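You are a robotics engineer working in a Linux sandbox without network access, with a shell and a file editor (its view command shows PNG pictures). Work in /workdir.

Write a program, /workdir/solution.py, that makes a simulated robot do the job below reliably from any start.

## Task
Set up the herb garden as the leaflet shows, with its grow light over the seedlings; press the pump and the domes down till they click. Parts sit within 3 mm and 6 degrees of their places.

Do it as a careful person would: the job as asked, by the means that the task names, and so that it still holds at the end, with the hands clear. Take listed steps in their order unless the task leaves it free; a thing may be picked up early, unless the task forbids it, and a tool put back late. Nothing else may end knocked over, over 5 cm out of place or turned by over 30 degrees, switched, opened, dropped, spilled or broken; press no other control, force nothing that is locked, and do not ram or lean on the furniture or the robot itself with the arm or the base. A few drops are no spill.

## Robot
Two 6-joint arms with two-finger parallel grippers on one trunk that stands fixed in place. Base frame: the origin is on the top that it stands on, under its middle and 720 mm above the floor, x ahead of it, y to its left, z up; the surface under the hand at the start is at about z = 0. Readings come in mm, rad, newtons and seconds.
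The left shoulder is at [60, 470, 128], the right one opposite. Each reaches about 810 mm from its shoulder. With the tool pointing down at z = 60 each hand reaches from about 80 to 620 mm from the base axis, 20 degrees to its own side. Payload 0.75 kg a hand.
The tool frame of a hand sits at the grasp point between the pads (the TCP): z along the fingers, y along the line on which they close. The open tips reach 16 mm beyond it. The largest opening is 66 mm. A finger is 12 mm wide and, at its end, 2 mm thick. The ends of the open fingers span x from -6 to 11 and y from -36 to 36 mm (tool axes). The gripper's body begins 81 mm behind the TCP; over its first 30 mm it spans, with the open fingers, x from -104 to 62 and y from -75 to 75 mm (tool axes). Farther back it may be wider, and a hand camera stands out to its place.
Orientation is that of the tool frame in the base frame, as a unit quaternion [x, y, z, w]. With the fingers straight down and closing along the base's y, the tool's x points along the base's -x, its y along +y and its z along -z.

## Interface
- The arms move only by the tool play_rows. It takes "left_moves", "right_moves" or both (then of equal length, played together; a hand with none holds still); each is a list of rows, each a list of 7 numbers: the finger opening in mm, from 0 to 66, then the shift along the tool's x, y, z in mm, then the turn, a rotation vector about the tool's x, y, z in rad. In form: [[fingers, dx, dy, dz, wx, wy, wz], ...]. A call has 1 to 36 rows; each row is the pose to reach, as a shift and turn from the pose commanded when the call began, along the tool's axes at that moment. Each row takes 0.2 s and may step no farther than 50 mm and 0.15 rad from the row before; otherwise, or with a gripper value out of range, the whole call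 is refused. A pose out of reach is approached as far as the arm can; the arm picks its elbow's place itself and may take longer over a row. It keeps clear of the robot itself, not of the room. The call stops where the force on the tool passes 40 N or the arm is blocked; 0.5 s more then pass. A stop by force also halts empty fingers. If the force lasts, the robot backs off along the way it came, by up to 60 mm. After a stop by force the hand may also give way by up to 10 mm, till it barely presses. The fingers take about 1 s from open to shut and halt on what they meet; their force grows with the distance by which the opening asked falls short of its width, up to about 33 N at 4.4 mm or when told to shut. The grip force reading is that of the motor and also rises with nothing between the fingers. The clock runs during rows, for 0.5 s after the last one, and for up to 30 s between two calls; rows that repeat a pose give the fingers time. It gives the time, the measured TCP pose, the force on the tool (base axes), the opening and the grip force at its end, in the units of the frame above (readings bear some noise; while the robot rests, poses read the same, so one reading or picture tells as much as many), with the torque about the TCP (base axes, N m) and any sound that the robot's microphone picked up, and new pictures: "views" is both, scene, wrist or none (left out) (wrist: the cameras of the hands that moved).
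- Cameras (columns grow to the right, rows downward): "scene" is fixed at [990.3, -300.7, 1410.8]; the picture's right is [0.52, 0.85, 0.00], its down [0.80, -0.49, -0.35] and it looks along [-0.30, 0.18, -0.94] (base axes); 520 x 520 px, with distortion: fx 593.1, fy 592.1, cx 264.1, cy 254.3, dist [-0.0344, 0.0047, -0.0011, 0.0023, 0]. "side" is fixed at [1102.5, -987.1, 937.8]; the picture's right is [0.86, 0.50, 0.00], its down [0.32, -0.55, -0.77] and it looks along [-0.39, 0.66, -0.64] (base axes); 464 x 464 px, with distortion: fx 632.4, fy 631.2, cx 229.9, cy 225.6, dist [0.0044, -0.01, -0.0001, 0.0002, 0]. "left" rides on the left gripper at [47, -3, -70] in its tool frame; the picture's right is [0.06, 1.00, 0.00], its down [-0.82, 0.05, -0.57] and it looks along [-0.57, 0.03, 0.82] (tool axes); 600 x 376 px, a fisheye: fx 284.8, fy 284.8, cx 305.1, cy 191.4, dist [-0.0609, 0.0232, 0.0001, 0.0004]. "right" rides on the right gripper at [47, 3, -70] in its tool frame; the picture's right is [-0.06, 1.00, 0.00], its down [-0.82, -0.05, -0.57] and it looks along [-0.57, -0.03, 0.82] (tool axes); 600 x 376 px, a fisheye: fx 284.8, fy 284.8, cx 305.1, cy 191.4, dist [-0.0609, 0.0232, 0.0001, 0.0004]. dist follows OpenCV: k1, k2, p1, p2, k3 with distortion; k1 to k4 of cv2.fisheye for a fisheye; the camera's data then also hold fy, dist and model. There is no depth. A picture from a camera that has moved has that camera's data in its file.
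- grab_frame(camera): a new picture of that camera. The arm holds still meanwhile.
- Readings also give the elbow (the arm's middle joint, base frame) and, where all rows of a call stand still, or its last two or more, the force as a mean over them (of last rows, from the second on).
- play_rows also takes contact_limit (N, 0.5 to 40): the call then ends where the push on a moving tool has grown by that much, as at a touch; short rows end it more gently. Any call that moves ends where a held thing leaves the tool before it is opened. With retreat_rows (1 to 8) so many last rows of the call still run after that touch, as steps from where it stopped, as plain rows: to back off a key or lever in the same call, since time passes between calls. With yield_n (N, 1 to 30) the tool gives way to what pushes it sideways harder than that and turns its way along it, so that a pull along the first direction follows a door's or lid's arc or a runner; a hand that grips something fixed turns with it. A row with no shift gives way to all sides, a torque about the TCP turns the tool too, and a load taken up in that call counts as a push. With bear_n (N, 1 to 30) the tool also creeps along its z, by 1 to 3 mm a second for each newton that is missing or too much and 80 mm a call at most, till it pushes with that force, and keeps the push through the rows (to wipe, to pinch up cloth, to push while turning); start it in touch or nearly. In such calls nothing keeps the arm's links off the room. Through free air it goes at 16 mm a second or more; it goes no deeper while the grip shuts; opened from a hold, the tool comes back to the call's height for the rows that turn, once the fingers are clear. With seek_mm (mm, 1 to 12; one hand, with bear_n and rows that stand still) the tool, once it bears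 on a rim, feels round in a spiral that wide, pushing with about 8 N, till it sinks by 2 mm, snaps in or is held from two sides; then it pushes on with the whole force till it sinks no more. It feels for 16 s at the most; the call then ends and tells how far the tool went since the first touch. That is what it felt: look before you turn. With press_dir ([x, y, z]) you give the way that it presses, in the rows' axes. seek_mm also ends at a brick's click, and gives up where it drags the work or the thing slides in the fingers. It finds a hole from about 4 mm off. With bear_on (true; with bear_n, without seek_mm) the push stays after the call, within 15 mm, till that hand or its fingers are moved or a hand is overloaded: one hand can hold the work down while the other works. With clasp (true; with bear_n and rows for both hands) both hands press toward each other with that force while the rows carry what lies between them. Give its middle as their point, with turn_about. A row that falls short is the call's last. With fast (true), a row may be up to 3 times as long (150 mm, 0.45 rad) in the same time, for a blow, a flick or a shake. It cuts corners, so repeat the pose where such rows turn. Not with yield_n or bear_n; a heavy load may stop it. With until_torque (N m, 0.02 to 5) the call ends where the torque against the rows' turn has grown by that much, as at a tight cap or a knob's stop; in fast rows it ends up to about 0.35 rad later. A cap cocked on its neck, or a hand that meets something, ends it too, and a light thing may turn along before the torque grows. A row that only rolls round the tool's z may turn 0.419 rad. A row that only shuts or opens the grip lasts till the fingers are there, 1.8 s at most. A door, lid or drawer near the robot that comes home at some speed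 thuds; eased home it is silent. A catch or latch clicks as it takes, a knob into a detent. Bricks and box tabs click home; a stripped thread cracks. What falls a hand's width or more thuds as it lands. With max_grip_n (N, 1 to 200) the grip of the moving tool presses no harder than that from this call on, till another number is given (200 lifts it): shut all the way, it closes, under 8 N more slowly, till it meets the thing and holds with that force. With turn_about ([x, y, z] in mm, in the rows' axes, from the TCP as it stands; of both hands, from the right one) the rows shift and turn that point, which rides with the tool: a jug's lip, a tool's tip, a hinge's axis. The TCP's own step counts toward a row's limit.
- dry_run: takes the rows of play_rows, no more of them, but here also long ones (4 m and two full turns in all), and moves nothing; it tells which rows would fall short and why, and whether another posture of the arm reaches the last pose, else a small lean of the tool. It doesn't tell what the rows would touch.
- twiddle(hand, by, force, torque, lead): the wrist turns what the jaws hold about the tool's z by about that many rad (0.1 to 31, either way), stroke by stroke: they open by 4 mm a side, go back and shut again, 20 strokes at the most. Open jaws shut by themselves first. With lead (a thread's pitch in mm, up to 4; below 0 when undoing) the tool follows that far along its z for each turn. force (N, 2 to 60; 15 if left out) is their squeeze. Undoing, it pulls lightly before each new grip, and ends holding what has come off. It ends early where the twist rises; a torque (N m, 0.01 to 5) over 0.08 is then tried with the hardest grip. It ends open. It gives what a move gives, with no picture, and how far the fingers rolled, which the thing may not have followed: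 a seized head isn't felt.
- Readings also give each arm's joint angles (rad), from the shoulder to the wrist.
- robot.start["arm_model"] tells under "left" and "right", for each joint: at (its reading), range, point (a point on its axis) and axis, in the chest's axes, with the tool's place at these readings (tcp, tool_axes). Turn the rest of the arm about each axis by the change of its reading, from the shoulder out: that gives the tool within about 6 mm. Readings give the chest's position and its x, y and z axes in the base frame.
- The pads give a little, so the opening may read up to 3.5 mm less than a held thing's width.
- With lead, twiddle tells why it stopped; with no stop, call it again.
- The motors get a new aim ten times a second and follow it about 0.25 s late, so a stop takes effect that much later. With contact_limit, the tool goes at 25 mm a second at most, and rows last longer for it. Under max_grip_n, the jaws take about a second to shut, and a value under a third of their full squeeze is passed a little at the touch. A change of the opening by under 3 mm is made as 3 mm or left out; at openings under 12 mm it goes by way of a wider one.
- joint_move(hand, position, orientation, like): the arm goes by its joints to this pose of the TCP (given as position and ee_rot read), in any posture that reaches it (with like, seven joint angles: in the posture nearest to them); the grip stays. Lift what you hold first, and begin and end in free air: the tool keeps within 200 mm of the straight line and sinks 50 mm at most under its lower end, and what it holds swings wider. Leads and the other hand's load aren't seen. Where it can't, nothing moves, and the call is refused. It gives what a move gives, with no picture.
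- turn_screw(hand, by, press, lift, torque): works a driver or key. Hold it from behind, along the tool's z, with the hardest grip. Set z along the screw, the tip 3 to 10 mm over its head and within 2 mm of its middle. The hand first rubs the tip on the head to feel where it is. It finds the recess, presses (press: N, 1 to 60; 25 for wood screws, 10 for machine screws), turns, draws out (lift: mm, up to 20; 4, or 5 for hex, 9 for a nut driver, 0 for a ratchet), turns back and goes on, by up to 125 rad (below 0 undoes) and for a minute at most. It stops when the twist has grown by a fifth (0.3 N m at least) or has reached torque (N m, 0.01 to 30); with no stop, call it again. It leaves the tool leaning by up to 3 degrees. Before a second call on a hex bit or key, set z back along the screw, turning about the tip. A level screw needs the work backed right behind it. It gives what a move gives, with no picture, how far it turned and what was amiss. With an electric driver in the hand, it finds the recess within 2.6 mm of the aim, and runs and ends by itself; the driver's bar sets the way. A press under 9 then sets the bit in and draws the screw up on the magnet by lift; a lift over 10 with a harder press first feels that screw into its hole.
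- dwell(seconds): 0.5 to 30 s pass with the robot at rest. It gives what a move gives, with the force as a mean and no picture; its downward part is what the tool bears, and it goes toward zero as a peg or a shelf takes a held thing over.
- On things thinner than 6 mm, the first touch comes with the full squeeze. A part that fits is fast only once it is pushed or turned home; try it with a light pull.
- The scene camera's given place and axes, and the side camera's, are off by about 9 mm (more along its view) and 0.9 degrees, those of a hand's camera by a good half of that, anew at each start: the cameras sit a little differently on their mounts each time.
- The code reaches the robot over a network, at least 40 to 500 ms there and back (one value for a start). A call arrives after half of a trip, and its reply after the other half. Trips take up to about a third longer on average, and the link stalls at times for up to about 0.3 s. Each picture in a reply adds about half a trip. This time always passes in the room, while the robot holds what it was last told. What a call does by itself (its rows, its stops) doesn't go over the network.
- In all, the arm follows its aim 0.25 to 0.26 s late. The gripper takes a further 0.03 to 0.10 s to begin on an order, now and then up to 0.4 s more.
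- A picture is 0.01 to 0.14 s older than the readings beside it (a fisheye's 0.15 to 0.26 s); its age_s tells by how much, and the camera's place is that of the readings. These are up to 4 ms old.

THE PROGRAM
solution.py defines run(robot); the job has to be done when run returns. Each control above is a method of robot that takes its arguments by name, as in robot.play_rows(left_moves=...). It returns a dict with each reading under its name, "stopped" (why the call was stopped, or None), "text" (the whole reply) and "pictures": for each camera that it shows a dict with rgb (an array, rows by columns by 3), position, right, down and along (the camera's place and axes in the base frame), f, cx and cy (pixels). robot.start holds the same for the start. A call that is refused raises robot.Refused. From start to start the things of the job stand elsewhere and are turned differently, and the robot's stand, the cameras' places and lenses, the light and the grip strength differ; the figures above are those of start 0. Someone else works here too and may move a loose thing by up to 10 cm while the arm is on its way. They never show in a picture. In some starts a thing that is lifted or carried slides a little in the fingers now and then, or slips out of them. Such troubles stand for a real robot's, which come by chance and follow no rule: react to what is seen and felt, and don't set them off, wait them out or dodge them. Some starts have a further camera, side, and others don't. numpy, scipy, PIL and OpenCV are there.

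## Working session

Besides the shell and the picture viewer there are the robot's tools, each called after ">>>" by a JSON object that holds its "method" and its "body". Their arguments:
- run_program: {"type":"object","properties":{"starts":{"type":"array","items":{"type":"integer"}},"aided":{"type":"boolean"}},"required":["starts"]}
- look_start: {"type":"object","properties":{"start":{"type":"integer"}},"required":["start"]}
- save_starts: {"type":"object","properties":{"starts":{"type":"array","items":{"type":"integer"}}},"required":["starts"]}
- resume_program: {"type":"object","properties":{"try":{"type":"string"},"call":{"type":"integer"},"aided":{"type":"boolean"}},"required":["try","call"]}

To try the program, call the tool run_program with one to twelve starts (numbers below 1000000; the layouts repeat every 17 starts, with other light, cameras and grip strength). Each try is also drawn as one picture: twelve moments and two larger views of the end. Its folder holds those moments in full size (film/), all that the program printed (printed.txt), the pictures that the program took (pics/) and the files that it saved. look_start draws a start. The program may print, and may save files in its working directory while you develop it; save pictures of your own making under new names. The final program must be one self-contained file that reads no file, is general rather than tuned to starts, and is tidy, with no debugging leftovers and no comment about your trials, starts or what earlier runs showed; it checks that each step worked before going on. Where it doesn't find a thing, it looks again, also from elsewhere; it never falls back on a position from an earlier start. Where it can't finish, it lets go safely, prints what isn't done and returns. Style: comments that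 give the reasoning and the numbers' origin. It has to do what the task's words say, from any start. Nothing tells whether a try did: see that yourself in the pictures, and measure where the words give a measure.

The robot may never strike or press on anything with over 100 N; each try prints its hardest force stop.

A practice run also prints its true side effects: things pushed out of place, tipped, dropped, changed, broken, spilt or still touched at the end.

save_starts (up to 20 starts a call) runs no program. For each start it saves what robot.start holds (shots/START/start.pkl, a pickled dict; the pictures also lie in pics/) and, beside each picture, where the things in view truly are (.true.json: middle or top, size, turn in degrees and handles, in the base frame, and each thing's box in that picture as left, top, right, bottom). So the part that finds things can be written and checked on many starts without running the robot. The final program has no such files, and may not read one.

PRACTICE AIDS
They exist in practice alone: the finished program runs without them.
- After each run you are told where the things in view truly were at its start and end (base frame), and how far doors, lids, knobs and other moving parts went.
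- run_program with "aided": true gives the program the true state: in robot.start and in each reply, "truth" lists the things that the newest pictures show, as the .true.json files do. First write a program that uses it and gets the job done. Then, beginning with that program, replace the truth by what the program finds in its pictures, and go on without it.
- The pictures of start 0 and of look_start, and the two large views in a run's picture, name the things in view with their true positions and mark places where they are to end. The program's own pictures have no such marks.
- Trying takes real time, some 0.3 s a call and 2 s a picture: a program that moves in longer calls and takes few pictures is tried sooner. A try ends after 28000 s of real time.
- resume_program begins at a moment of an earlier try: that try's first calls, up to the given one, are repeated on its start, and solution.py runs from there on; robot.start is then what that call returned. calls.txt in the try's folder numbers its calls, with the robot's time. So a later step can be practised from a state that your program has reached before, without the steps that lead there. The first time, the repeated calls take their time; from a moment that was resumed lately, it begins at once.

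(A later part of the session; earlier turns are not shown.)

View /workdir/view/all0.png

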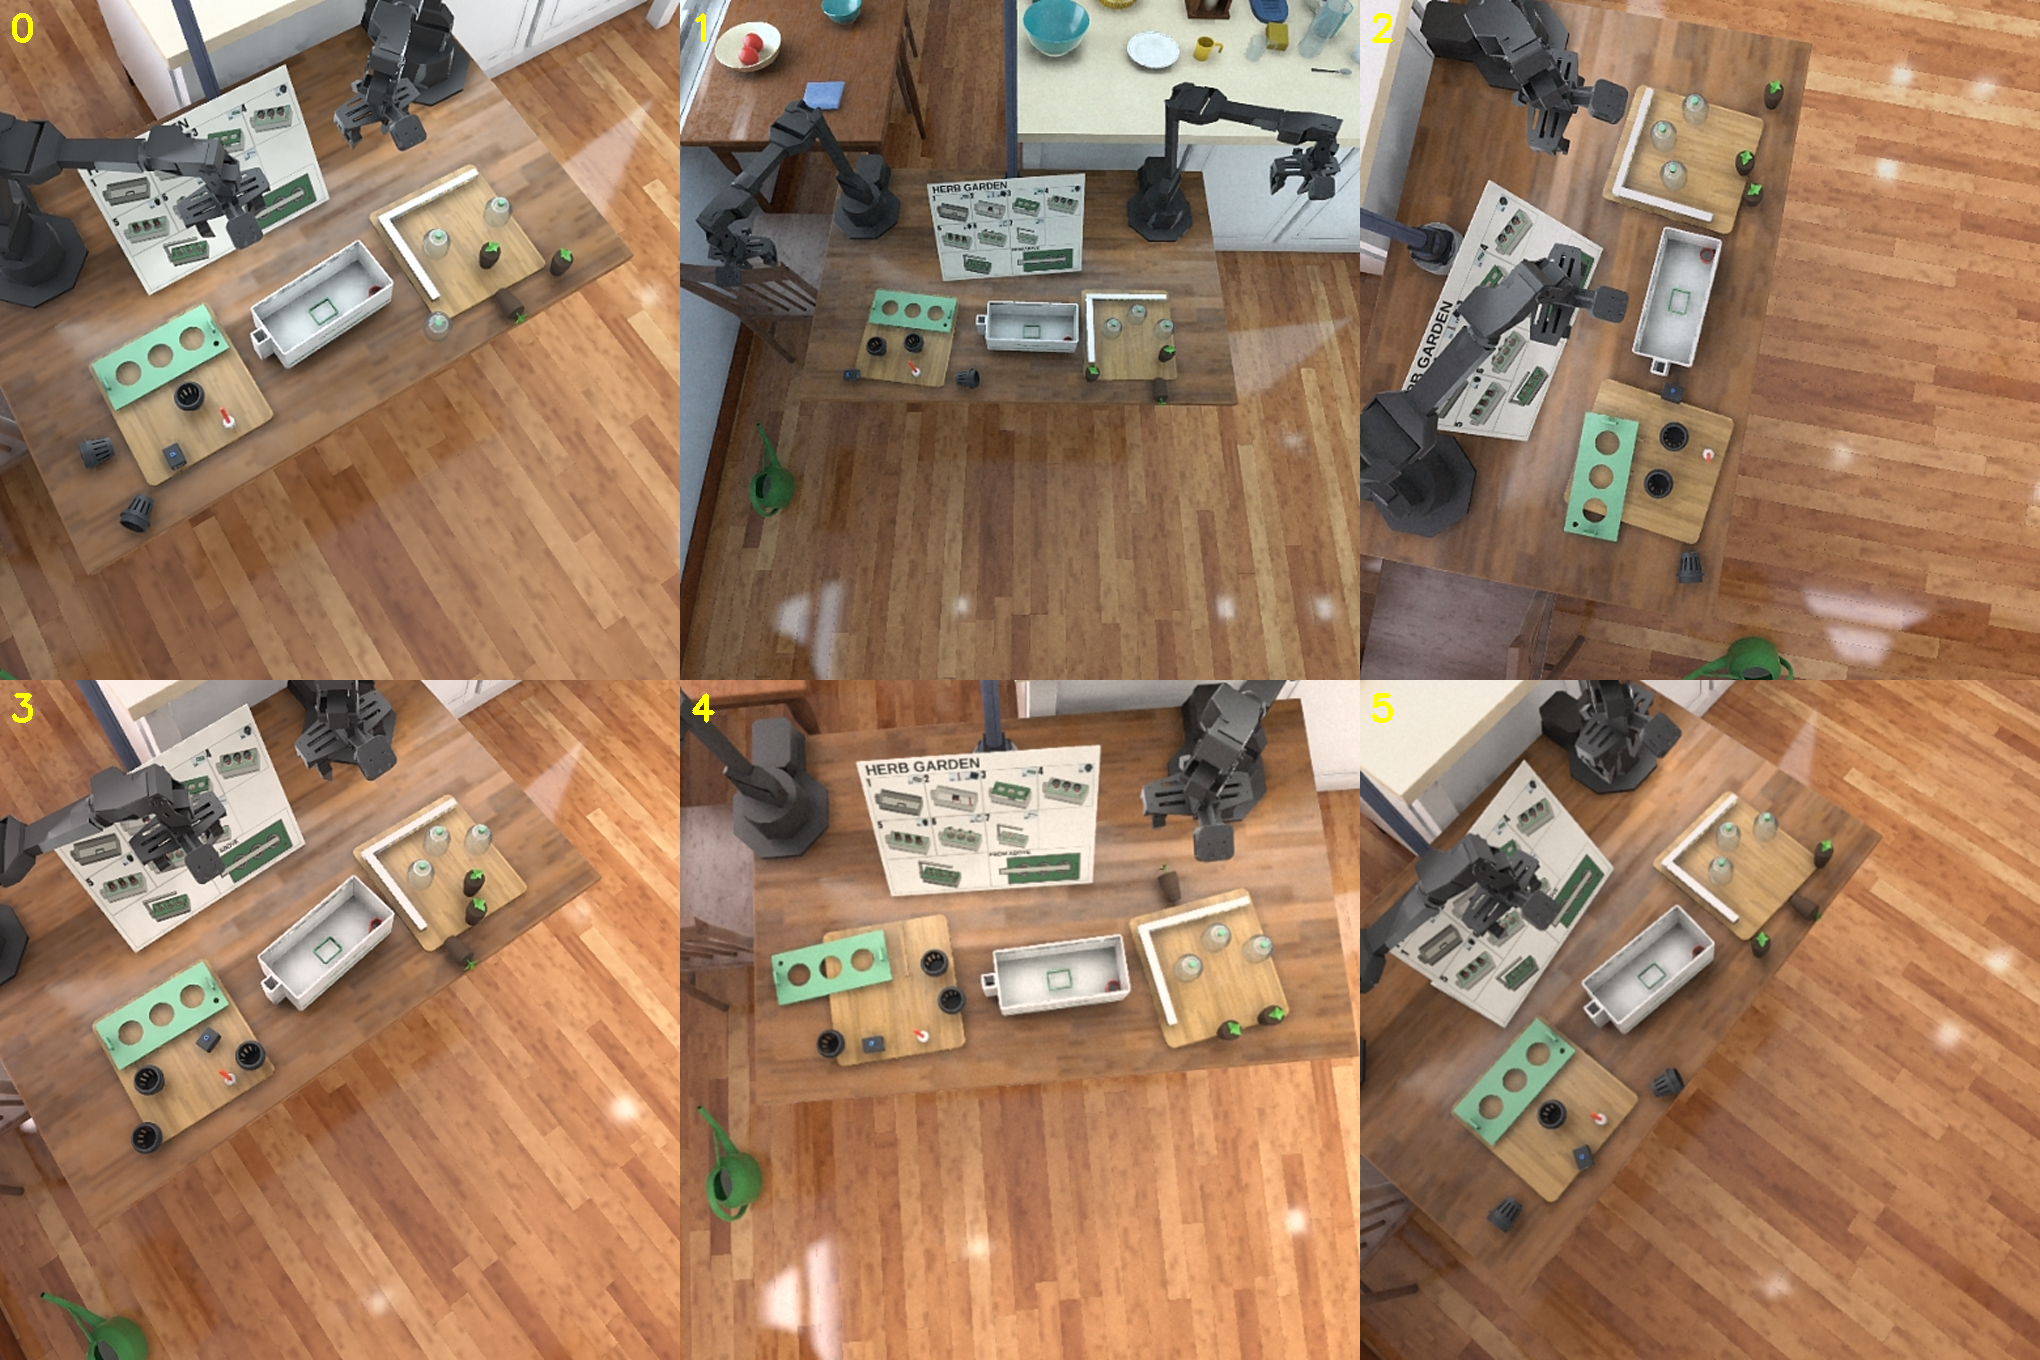

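View /workdir/view/all1.png

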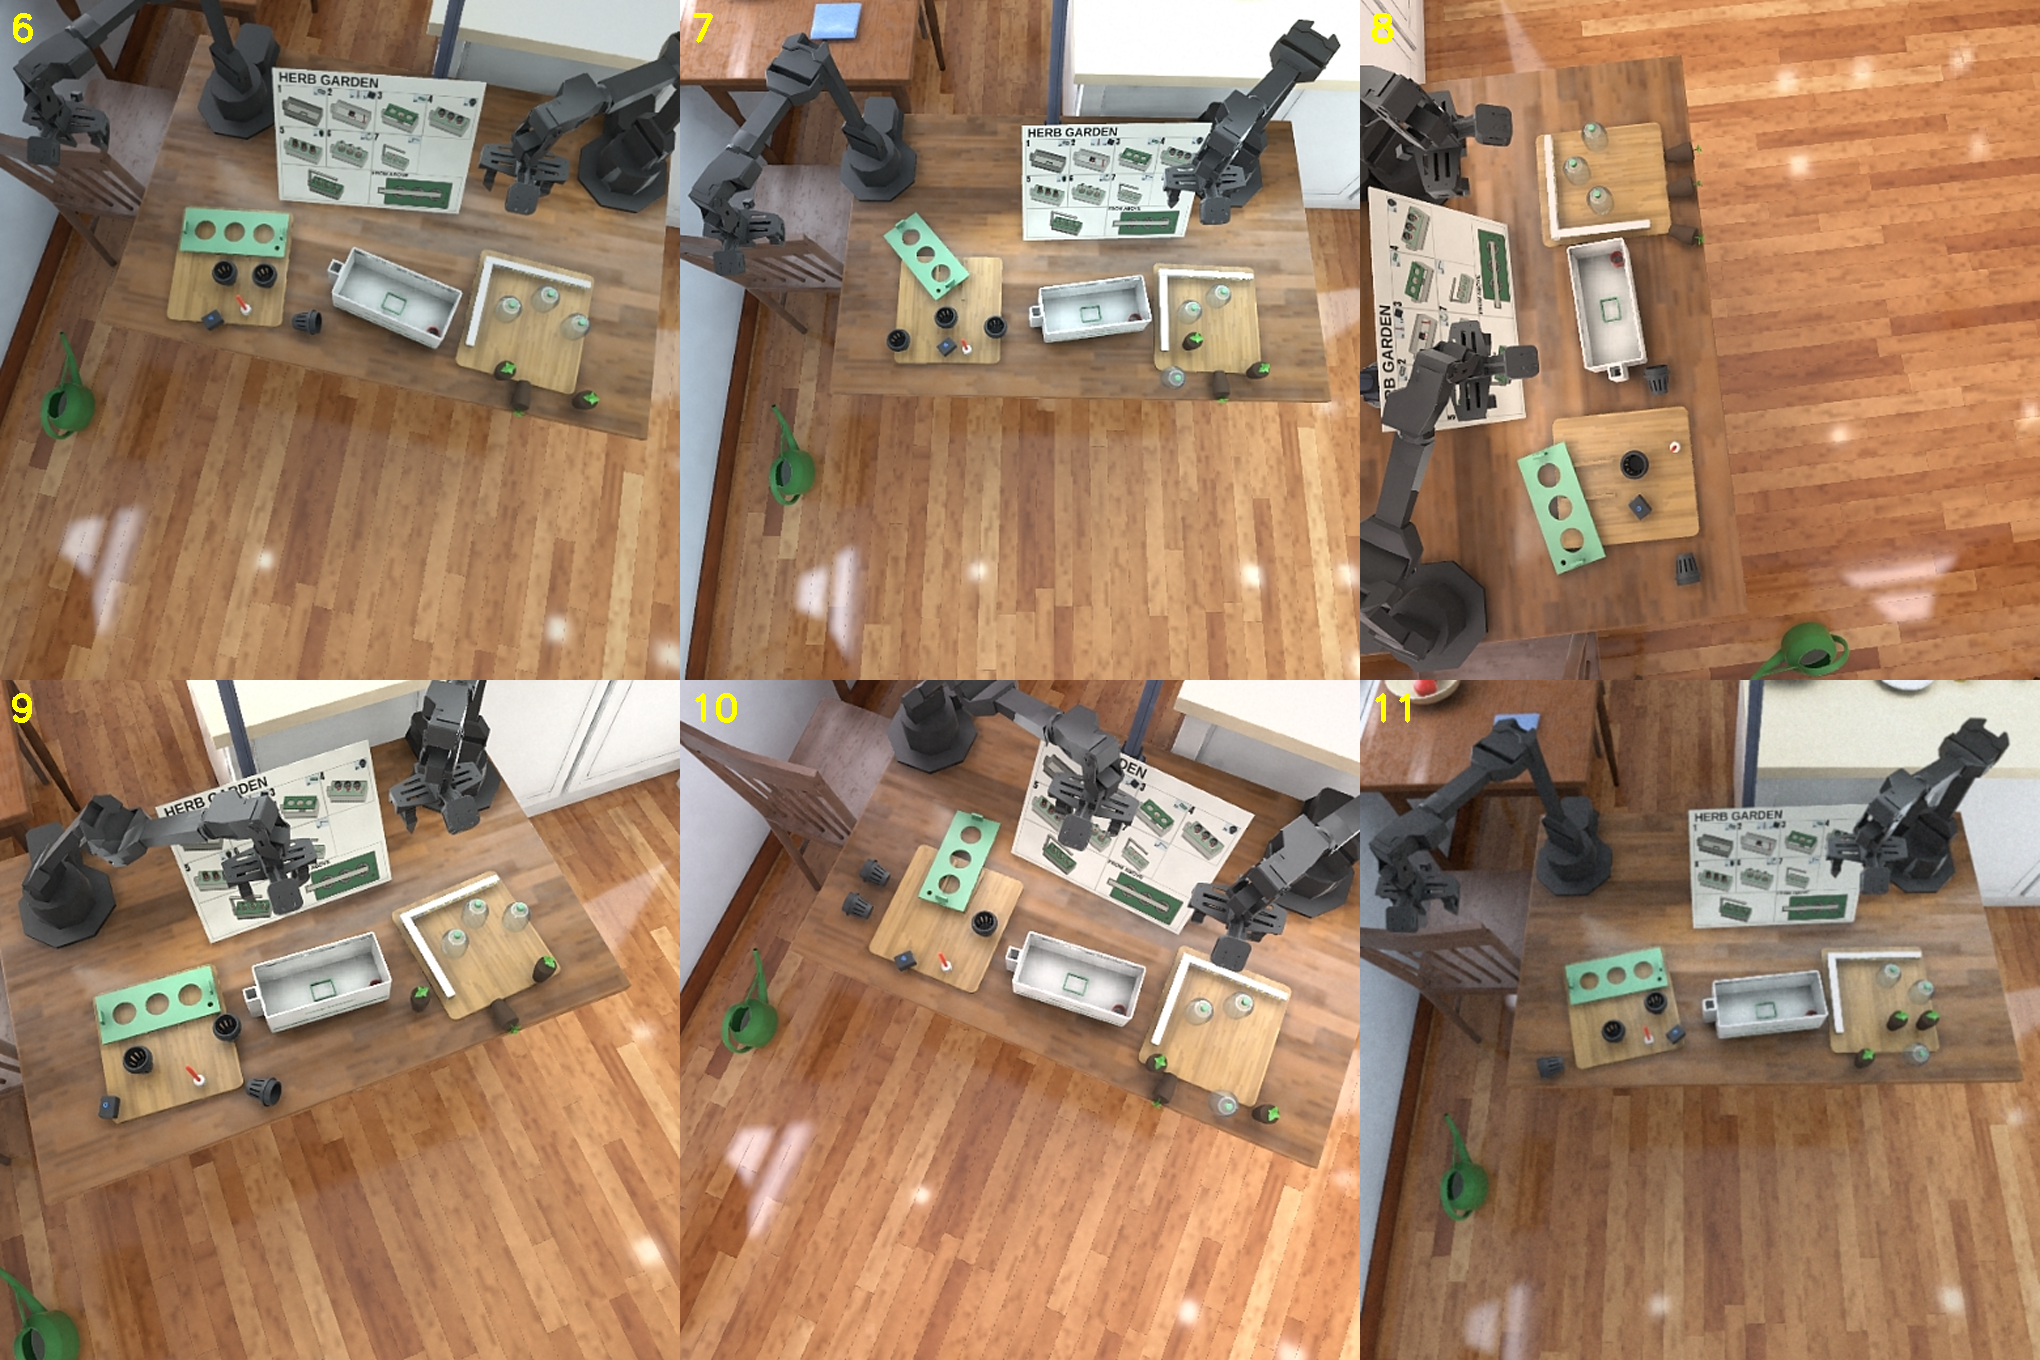

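View /workdir/view/all2.png

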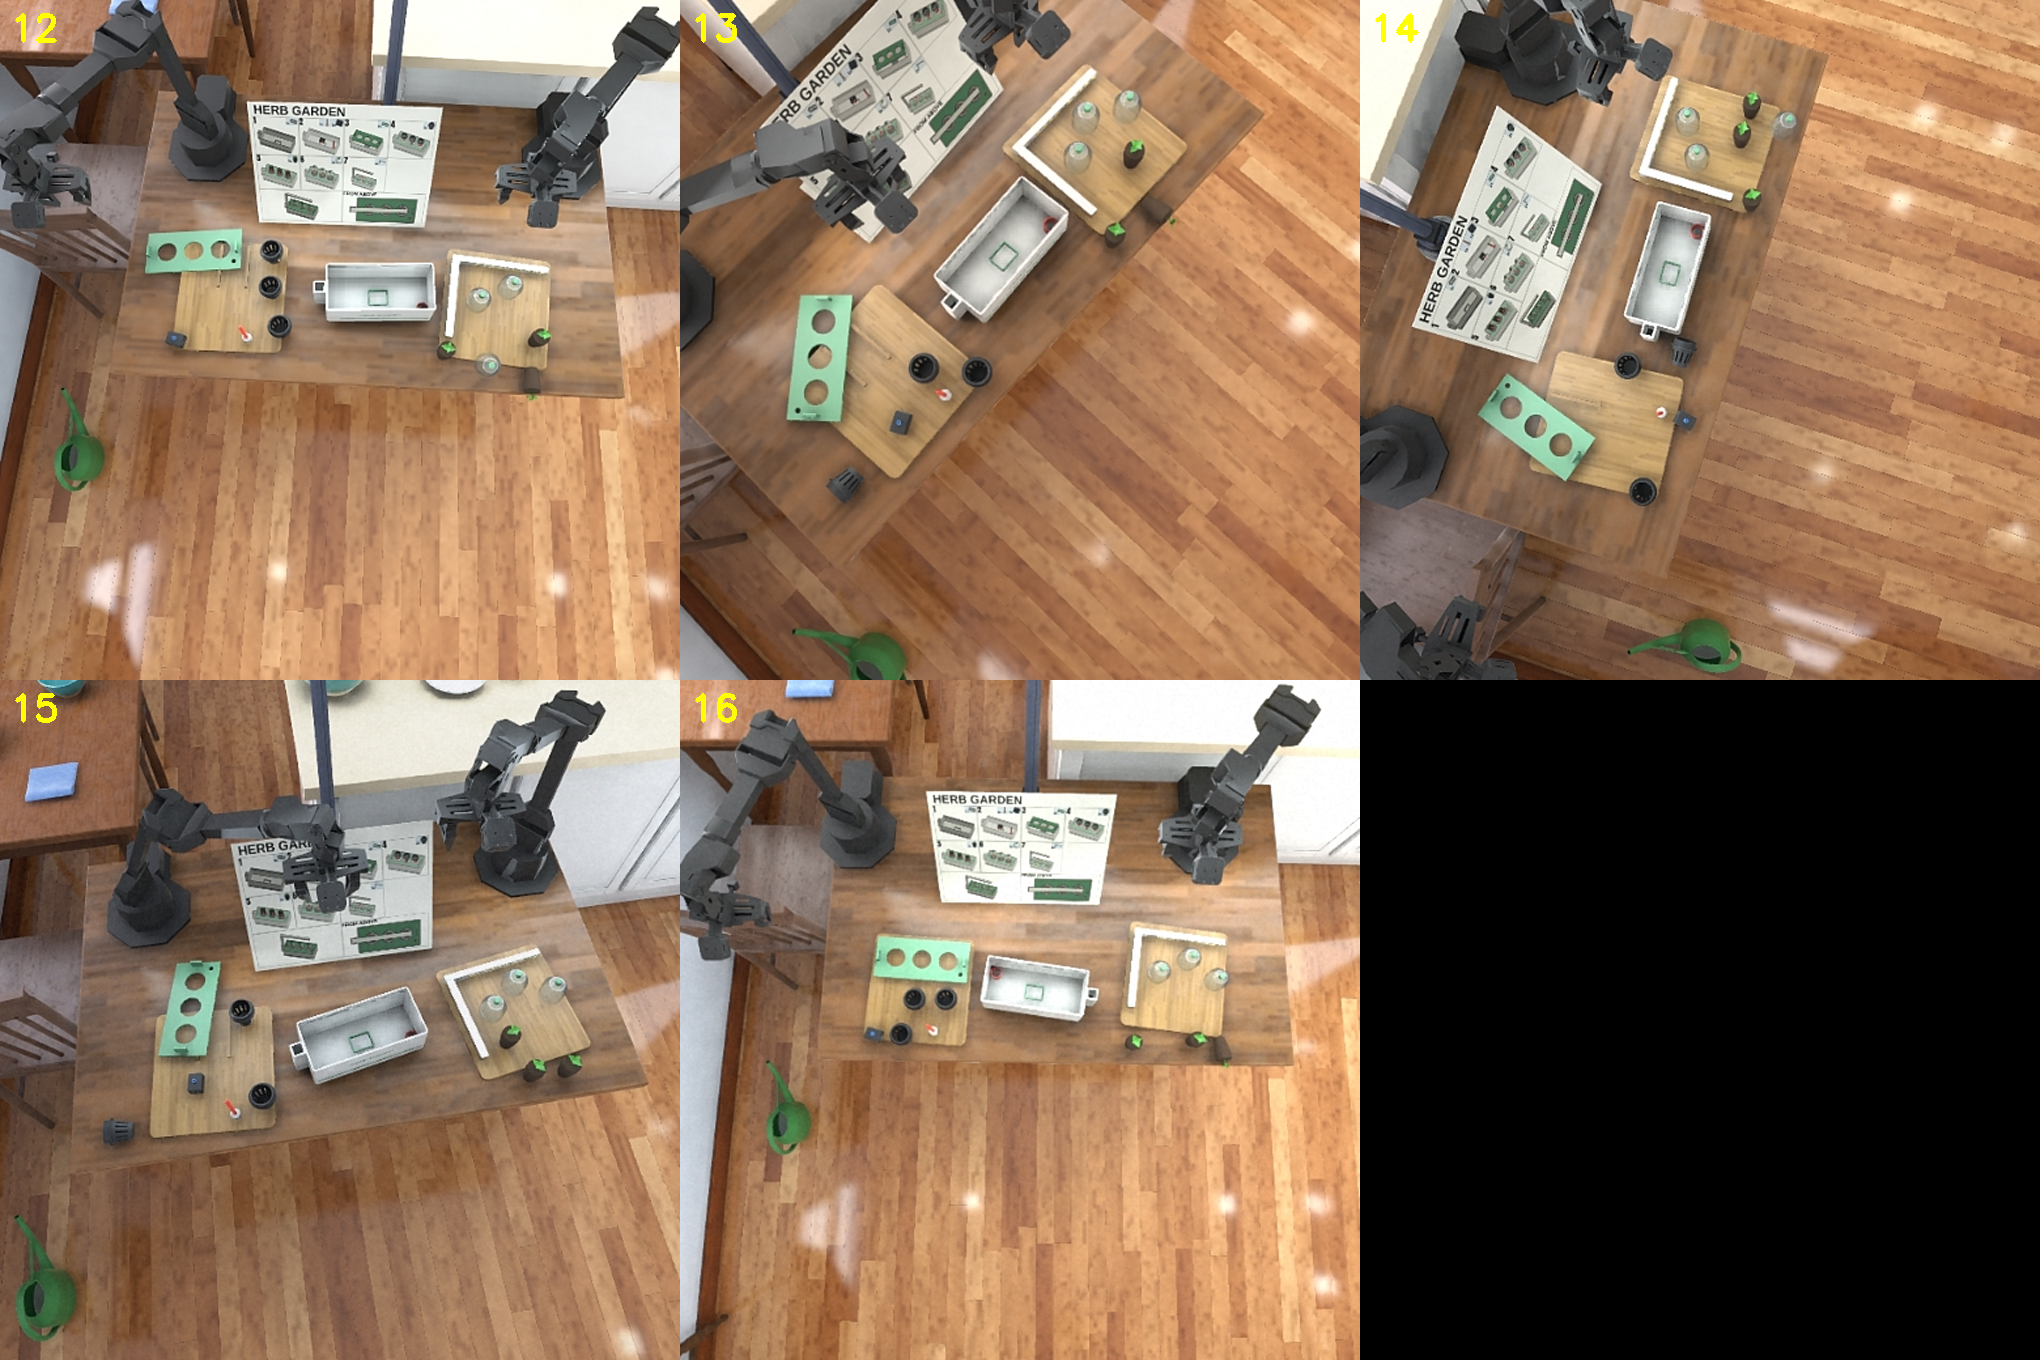

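```bash
cd /workdir; pip list 2>/dev/null | head -50; which gcc g++ cc
cat > solution.py <<'EOF'
import pickle, os, time
import numpy as np
from scipy.spatial.transform import Rotation as Rot

LOG=[]
def Rz(a): return Rot.from_rotvec([0,0,a]).as_matrix()
def Ry(a): return Rot.from_rotvec([0,a,0]).as_matrix()
def lean(az,tilt,roll=0):
    return Rz(np.radians(az))@Ry(np.pi-np.radians(tilt))@Rz(np.radians(roll))

class Arm:
    def __init__(s,robot,side):
        s.r=robot; s.side=side
        s.p=np.array(robot.start[side+'_position']); s.R=Rot.from_quat(robot.start[side+'_ee_rot']).as_matrix(); s.w=66
    def go(s,p,R,w=None,views='wrist',hold=2,**kw):
        if w is not None: s.w=w
        d=s.R.T@(np.array(p,float)-s.p); rv=Rot.from_matrix(s.R.T@R).as_rotvec()
        n=int(max(1,np.ceil(np.linalg.norm(d)/30),np.ceil(np.linalg.norm(rv)/0.14)))
        rows=[[s.w,*(d*k/n),*(rv*k/n)] for k in range(1,n+1)]
        rows+=rows[-1:]*hold
        t=time.time()
        out=s.r.play_rows(**{s.side+'_moves':[[float(v) for v in r] for r in rows]},views=views,**kw)
        s.p=np.array(p,float); s.R=R
        mp=np.array(out[s.side+'_position']); mR=Rot.from_quat(out[s.side+'_ee_rot']).as_matrix()
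        print(s.side,np.round(p),'err',np.round(mp-s.p,1),np.round(np.degrees(Rot.from_matrix(mR@R.T).as_rotvec()),1),'F',out[s.side+'_ft_force'],out['stopped'],out['time_s'],round(time.time()-t,1))
        LOG.append(dict(side=s.side,cmd=(s.p,s.R),out=out))
        return out

def run(robot):
    print(os.getcwd(), [a for a in dir(robot) if not a.startswith('_')])
    L=Arm(robot,'left'); R=Arm(robot,'right')
    o=R.go([380,-330,220],lean(20,0),views='both'); print(o['text']); print(o.keys())
    print(robot.dry_run(right_moves=[[66,-400,0,0,0,0,0]]))
    R.go([400,-340,100],lean(20,0))
    R.go([480,-330,110],lean(20,0))
    R.go([560,-400,80],lean(20,0))
    R.go([560,-400,160],lean(20,0))
    R.go([480,-520,100],lean(0,0))
    R.go([600,-505,100],lean(0,10))
    R.go([520,-300,170],lean(20,10))
    R.go([460,-160,150],lean(40,10))
    R.go([460,-60,150],lean(45,20))
    R.go([400,-100,220],lean(45,10))
    R.go([380,-330,220],lean(20,0))
    L.go([420,250,130],lean(-30,0))
    L.go([520,300,130],lean(-20,0))
    L.go([630,290,90],lean(-20,25))
    L.go([600,140,120],lean(-30,30))
    L.go([500,60,160],lean(-40,25))
    L.go([420,100,200],lean(-40,0))
    L.go([380,60,200],lean(-40,0,-100))
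    L.go([330,20,200],lean(-40,0,-140))
    pickle.dump(LOG,open('log.pkl','wb'))
EOF
```

```text
which: no gcc in (/usr/local/sbin:/usr/local/bin:/usr/sbin:/usr/bin:/sbin:/bin)
which: no g++ in (/usr/local/sbin:/usr/local/bin:/usr/sbin:/usr/bin:/sbin:/bin)
which: no cc in (/usr/local/sbin:/usr/local/bin:/usr/sbin:/usr/bin:/sbin:/bin)
```

>>> {"method": "run_program", "body": {"starts": [0], "aided": true}}

```text
start 0: the program ran to its end; ended at 45 s after 21 calls; force stops 0; side effects: none; picture: runs/002_start0/film.png
truly, at the start (base frame, mm): herb garden tank middle [465.0, -40.0, 43.0], turned 94.0 degrees; level float middle [570.0, -290.0, 61.0], turned 90.0 degrees; garden deck middle [387.0, -341.0, 26.0], turned 90.0 degrees; net pot middle [498.0, -330.0, 36.0], turned -78.0 degrees; basil seedling middle [647.0, 292.0, 19.0], turned -87.0 degrees; net pot middle [633.0, -505.0, 23.0], turned -127.0 degrees; basil seedling middle [543.0, 308.0, 46.0], turned 89.0 degrees; net pot middle [495.0, -522.0, 23.0], turned 164.0 degrees; basil seedling middle [626.0, 424.0, 38.0], turned -1.0 degrees; grow light middle [456.0, 287.0, 17.0], turned 89.0 degrees; water pump middle [576.0, -405.0, 24.0], turned 178.0 degrees; seedling dome middle [461.0, 240.0, 39.0], turned 89.0 degrees; seedling dome middle [612.0, 142.0, 35.0], turned -75.0 degrees; seedling dome middle [465.0, 388.0, 39.0], turned 89.0 degrees; herb garden leaflet middle [157.0, -96.0, 133.0], turned 91.0 degrees; seedling board middle [467.0, 287.0, 4.0], turned 89.0 degrees
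truly, at the end (base frame, mm): herb garden tank middle [465.0, -40.0, 43.0], turned 94.0 degrees; level float middle [570.0, -290.0, 61.0], turned 90.0 degrees; garden deck middle [387.0, -341.0, 26.0], turned 90.0 degrees; net pot middle [498.0, -330.0, 36.0], turned -78.0 degrees; basil seedling middle [647.0, 292.0, 19.0], turned -87.0 degrees; net pot middle [633.0, -505.0, 23.0], turned -127.0 degrees; basil seedling middle [543.0, 308.0, 46.0], turned 89.0 degrees; net pot middle [495.0, -522.0, 23.0], turned 164.0 degrees; basil seedling middle [626.0, 424.0, 38.0], turned -1.0 degrees; grow light middle [456.0, 287.0, 17.0], turned 89.0 degrees; water pump middle [576.0, -405.0, 24.0], turned 178.0 degrees; seedling dome middle [461.0, 240.0, 39.0], turned 89.0 degrees; seedling dome middle [612.0, 142.0, 35.0], turned -75.0 degrees; seedling dome middle [465.0, 388.0, 39.0], turned 89.0 degrees; deck board middle [462.0, -341.0, 8.0], turned 90.0 degrees; herb garden leaflet middle [157.0, -96.0, 133.0], turned 91.0 degrees
z': [8.0, 39.0]}, {'name': 'seedling dome', 'centre': [461.0, 240.0, 39.0], 'size': [55.0, 52.0, 61.0], 'yaw': 89.0, 'tilt': 0, 'foot_top_z': [8.0, 69.0]}, {'name': 'seedling dome', 'centre': [612.0, 142.0, 35.0], 'size': [55.0, 52.0, 61.0], 'yaw': -75.0, 'tilt': 9, 'foot_top_z': [-1.0, 70.0]}, {'name': 'seedling dome', 'centre': [465.0, 388.0, 39.0], 'size': [55.0, 52.0, 61.0], 'yaw': 89.0, 'tilt': 0, 'foot_top_z': [8.0, 69.0]}, {'name': 'deck board', 'centre': [462.0, -341.0, 8.0], 'size': [260.0, 280.0, 15.0], 'yaw': 90.0, 'tilt': 0, 'foot_top_z': [0.0, 15.0]}, {'name': 'seedling board', 'centre': [467.0, 287.0, 4.0], 'size': [260.0, 280.0, 8.0], 'yaw': 89.0, 'tilt': 0, 'foot_top_z': [0.0, 8.0]}], 'pictures': {}}
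right [ 400 -340  100] err [0.8 0.4 6.5] [ 0.7 -0.8  0. ] F [2.4, 0.7, 5.7] None 4.9 1.9
right [ 480 -330  110] err [-2.5  0.4  2.5] [ 0.6 -0.4  0. ] F [-13.5, -3.4, -2.5] None 6.6 1.6
right [ 560 -400   80] err [-1.1  1.8  1.6] [ 0.7 -0.1  0.1] F [-15.5, -2.7, -0.4] None 8.6 2.1
right [ 560 -400  160] err [  0.    1.  -19.5] [0.4 2.2 0.1] F [-2.2, -0.1, -6.9] None 10.3 2.0
right [ 480 -520  100] err [ -0.5   3.4 -12.2] [1.1 1.8 0.5] F [15.6, -1.2, -0.4] None 12.7 2.1
right [ 600 -505  100] err [-2.   0.8 -0.9] [ 0.9  0.4 -0. ] F [-16.6, 0.6, -1.9] None 14.9 2.1
right [ 520 -300  170] err [  0.3  -1.1 -17.2] [-0.   2.2 -0.1] F [1.7, -0.1, -5.8] None 17.6 2.2
right [ 460 -160  150] err [-0.7 -2.9  3. ] [ 0.1  0.2 -0.2] F [-11.3, -9.7, -2.8] None 20.0 2.1
right [460 -60 150] err [-1.1 -2.8  3.3] [-0.1  0.4  0.1] F [-11.9, -13.1, -2.1] None 22.0 2.0
right [ 400 -100  220] err [  2.9   0.7 -17.2] [-1.6  1.3  0.1] F [1.5, 1.4, -5.0] None 23.9 1.9
right [ 380 -330  220] err [ 3.   1.9 -4.7] [ 0.1  0.9 -0.1] F [11.4, 6.1, 2.6] None 26.7 2.6
left [420 250 130] err [-1.7 -0.7  4.2] [-0.2 -0.2 -0.3] F [-4.6, 1.9, 2.0] None 29.0 2.4
left [520 300 130] err [-1.4 -2.1  0.8] [-0.2  0.  -0.1] F [-7.1, 2.7, -0.5] None 31.0 1.7
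left [630 290  90] err [-3.9 -2.   1.4] [-0.2  0.9 -0.2] F [-15.5, 4.3, 0.2] None 32.9 1.9
left [600 140 120] err [-0.1  1.9  1.9] [-0.2  0.2  0.3] F [-17.8, 10.9, -2.7] None 35.3 2.3
left [500  60 160] err [  0.9   0.7 -24.4] [1.7 1.9 0.2] F [4.3, -4.3, -4.5] None 37.5 1.9
left [420 100 200] err [  2.    1.  -12.5] [1.  0.8 0.1] F [-4.1, 5.7, -6.7] None 39.4 1.8
left [380  60 200] err [1.2 1.  2.3] [ 0.  -0.3  0. ] F [2.5, -2.4, 4.4] None 43.2 3.2
left [330  20 200] err [1.4 0.7 2. ] [-0.1 -0.2  0.1] F [-11.2, 20.1, -9.1] None 45.3 2.0
```

```bash
cd /workdir; ls runs runs/002_start0 runs/002_start0/pics | head -40; cut -c1-700 runs/002_start0/printed.txt | head -40; head -5 runs/002_start0/calls.txt | cut -c1-300; python3 -c "
import pkgutil; print([m.name for m in pkgutil.iter_modules() if 'site-packages' in str(m.module_finder)])"
```

```text
runs:
002_start0

runs/002_start0:
calls.txt
film
film.png
log.pkl
pics
printed.txt
solution.py

runs/002_start0/pics:
000_left.json
000_left.png
000_right.json
000_right.png
000_scene.json
000_scene.png
000_side.json
000_side.png
001_right.json
001_right.png
001_scene.json
001_scene.png
003_right.json
003_right.png
004_right.json
004_right.png
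005_right.json
005_right.png
007_right.json
007_right.png
008_right.json
008_right.png
009_right.json
009_right.png
011_right.json
011_right.png
012_right.json
/workdir/runs/002_start0 ['Refused', 'start']
right [ 380 -330  220] err [ 1.4  0.6 -6. ] [-0.   0.8  0. ] F [11.5, 5.0, 4.1] None 2.4 2.4
time_s: 2.4
left_position: [306.1, 178.8, 237.9]
left_ee_rot: [0.0, 1.0, 0.003, -0.003]
left_ft_force: [-0.8, 1.0, -1.7]
left_mean force: [-1.43, 0.94, -1.3]
left_wrist_torque: [0.01, -0.07, 0.01]
left_width: 66.0
left_finger_force: 0.1
left_joint angles: [0.869, 0.082, 0.0, 1.438, 0.0, 1.632, 0.867]
left_elbow: [114.1, 406.1, 422.0]
right_position: [381.4, -329.4, 214.0]
right_ee_rot: [-0.174, 0.985, 0.001, -0.007]
right_ft_force: [11.5, 5.0, 4.1]
right_mean force: [12.12, 5.86, 4.44]
right_wrist_torque: [-0.19, 0.18, -0.03]
right_width: 66.0
right_finger_force: 0.2
right_joint angles: [0.408, -0.017, 0.0, 1.641, 0.007, 1.534, 0.058]
right_elbow: [109.9, -448.0, 429.2]
right joints allow a turn about the tool's z of: [2.967, -2.967]
chest position: [0.2, -0.0, 128.2]
chest axes: [[1.0, 0.0, 0.0], [0.0, 1.0, 0.0], [0.0, 0.0, 1.0]]
dict_keys(['stopped', 'text', 'time_s', 'left_position', 'left_ee_rot', 'left_ft_force', 'left_mean force', 'left_wrist_torque', 'left_width', 'left_finger_force', 'left_joint angles', 'left_elbow', 'right_position', 'right_ee_rot', 'right_ft_force', 'right_mean force', 'right_wrist_torque', 'right_width', 'right_finger_force', 'right_joint angles', 'right_elbow', "right joints allow a turn about the tool's z of", 'chest position', 'chest axes', 'truth', 'pictures'])
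{'stopped': None, 'text': 'right hand would fall short: row 1 (row 1: the arm is stretched; short by 218.0 mm and 0.0 rad; no clear posture reaches the last pose from here)', 'right hand would fall short': 'row 1 (row 1: the arm is stretched; short by 218.0 mm and 0.0 rad; no clear posture reaches the last pose from here)', 'truth': [{'name': 'herb garden tank', 'centre': [465.0, -40.0, 43.0], 'size': [278.0, 115.0, 85.0], 'yaw': 94.0, 'tilt': 0, 'foot_top_z': [0.0, 85.0]}, {'name': 'level float', 'centre': [570.0, -290.0, 61.0], 'size': [21.0, 21.0, 105.0], 'yaw': 90.0, 'tilt': 0, 'foot_top_z': [8.0, 113.0]}, {'name': 'garden deck', 'centre': [387.0, -341.0, 26.0], 'size': [241.0, 107.0, 22
right [ 400 -340  100] err [0.8 0.4 6.5] [ 0.7 -0.8  0. ] F [2.4, 0.7, 5.7] None 4.9 1.9
right [ 480 -330  110] err [-2.5  0.4  2.5] [ 0.6 -0.4  0. ] F [-13.5, -3.4, -2.5] None 6.6 1.6
right [ 560 -400   80] err [-1.1  1.8  1.6] [ 0.7 -0.1  0.1] F [-15.5, -2.7, -0.4] None 8.6 2.1
right [ 560 -400  160] err [  0.    1.  -19.5] [0.4 2.2 0.1] F [-2.2, -0.1, -6.9] None 10.3 2.0
right [ 480 -520  100] err [ -0.5   3.4 -12.2] [1.1 1.8 0.5] F [15.6, -1.2, -0.4] None 12.7 2.1
right [ 600 -505  100] err [-2.   0.8 -0.9] [ 0.9  0.4 -0. ] F [-16.6, 0.6, -1.9] None 14.9 2.1
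right [ 520 -300  170] err [  0.3  -1.1 -17.2] [-0.   2.2 -0.1] F [1.7, -0.1, -5.8] None 17.6 2.2
right [ 460 -160  150] err [-0.7 -2.9  3. ] [ 0.1  0.2 -0.2] F [-11.3, -9.7, -2.8] None 20.0 2.1
right [460 -60 150] err [-1.1 -2.8  3.3] [-0.1  0.4  0.1] F [-11.9, -13.1, -2.1] None 22.0 2.0
right [ 400 -100  220] err [  2.9   0.7 -17.2] [-1.6  1.3  0.1] F [1.5, 1.4, -5.0] None 23.9 1.9
right [ 380 -330  220] err [ 3.   1.9 -4.7] [ 0.1  0.9 -0.1] F [11.4, 6.1, 2.6] None 26.7 2.6
left [420 250 130] err [-1.7 -0.7  4.2] [-0.2 -0.2 -0.3] F [-4.6, 1.9, 2.0] None 29.0 2.4
left [520 300 130] err [-1.4 -2.1  0.8] [-0.2  0.  -0.1] F [-7.1, 2.7, -0.5] None 31.0 1.7
left [630 290  90] err [-3.9 -2.   1.4] [-0.2  0.9 -0.2] F [-15.5, 4.3, 0.2] None 32.9 1.9
1 2.4 s play_rows
2 2.8 s dry_run
3 4.9 s play_rows
4 6.6 s play_rows
5 8.6 s play_rows
['OpenGL', 'PIL', 'absl', 'etils', 'fsspec', 'glfw', 'importlib_resources', 'mujoco', 'numpy', 'scipy', 'typing_extensions', 'zipp']
```

```bash
cd /workdir; cat > mont.py <<'EOF'
import sys, cv2, numpy as np, os
def mont(ims, cols, out, scale=1.0, labels=None):
    ims=[cv2.resize(i,None,fx=scale,fy=scale,interpolation=cv2.INTER_CUBIC) if scale!=1 else i.copy() for i in ims]
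    h=max(i.shape[0] for i in ims); w=max(i.shape[1] for i in ims)
    rows=(len(ims)+cols-1)//cols
    M=np.zeros((rows*h,cols*w,3),np.uint8)
    for k,i in enumerate(ims):
        i=np.ascontiguousarray(i)
        if labels: cv2.putText(i,str(labels[k]),(4,18),0,0.6,(0,255,255),2)
        M[k//cols*h:k//cols*h+i.shape[0],k%cols*w:k%cols*w+i.shape[1]]=i
    cv2.imwrite(out,M)
if __name__=='__main__':
    out,cols,scale=sys.argv[1],int(sys.argv[2]),float(sys.argv[3])
    mont([cv2.imread(f) for f in sys.argv[4:]],cols,out,scale,[os.path.basename(f)[:-4] for f in sys.argv[4:]])
EOF
python3 mont.py view/a.png 3 1.1 $(ls runs/002_start0/pics/*_right.png | tail -n +2); python3 mont.py view/b.png 3 1.1 $(ls runs/002_start0/pics/*_left.png | tail -n +2)
```

```text
(no output)
```

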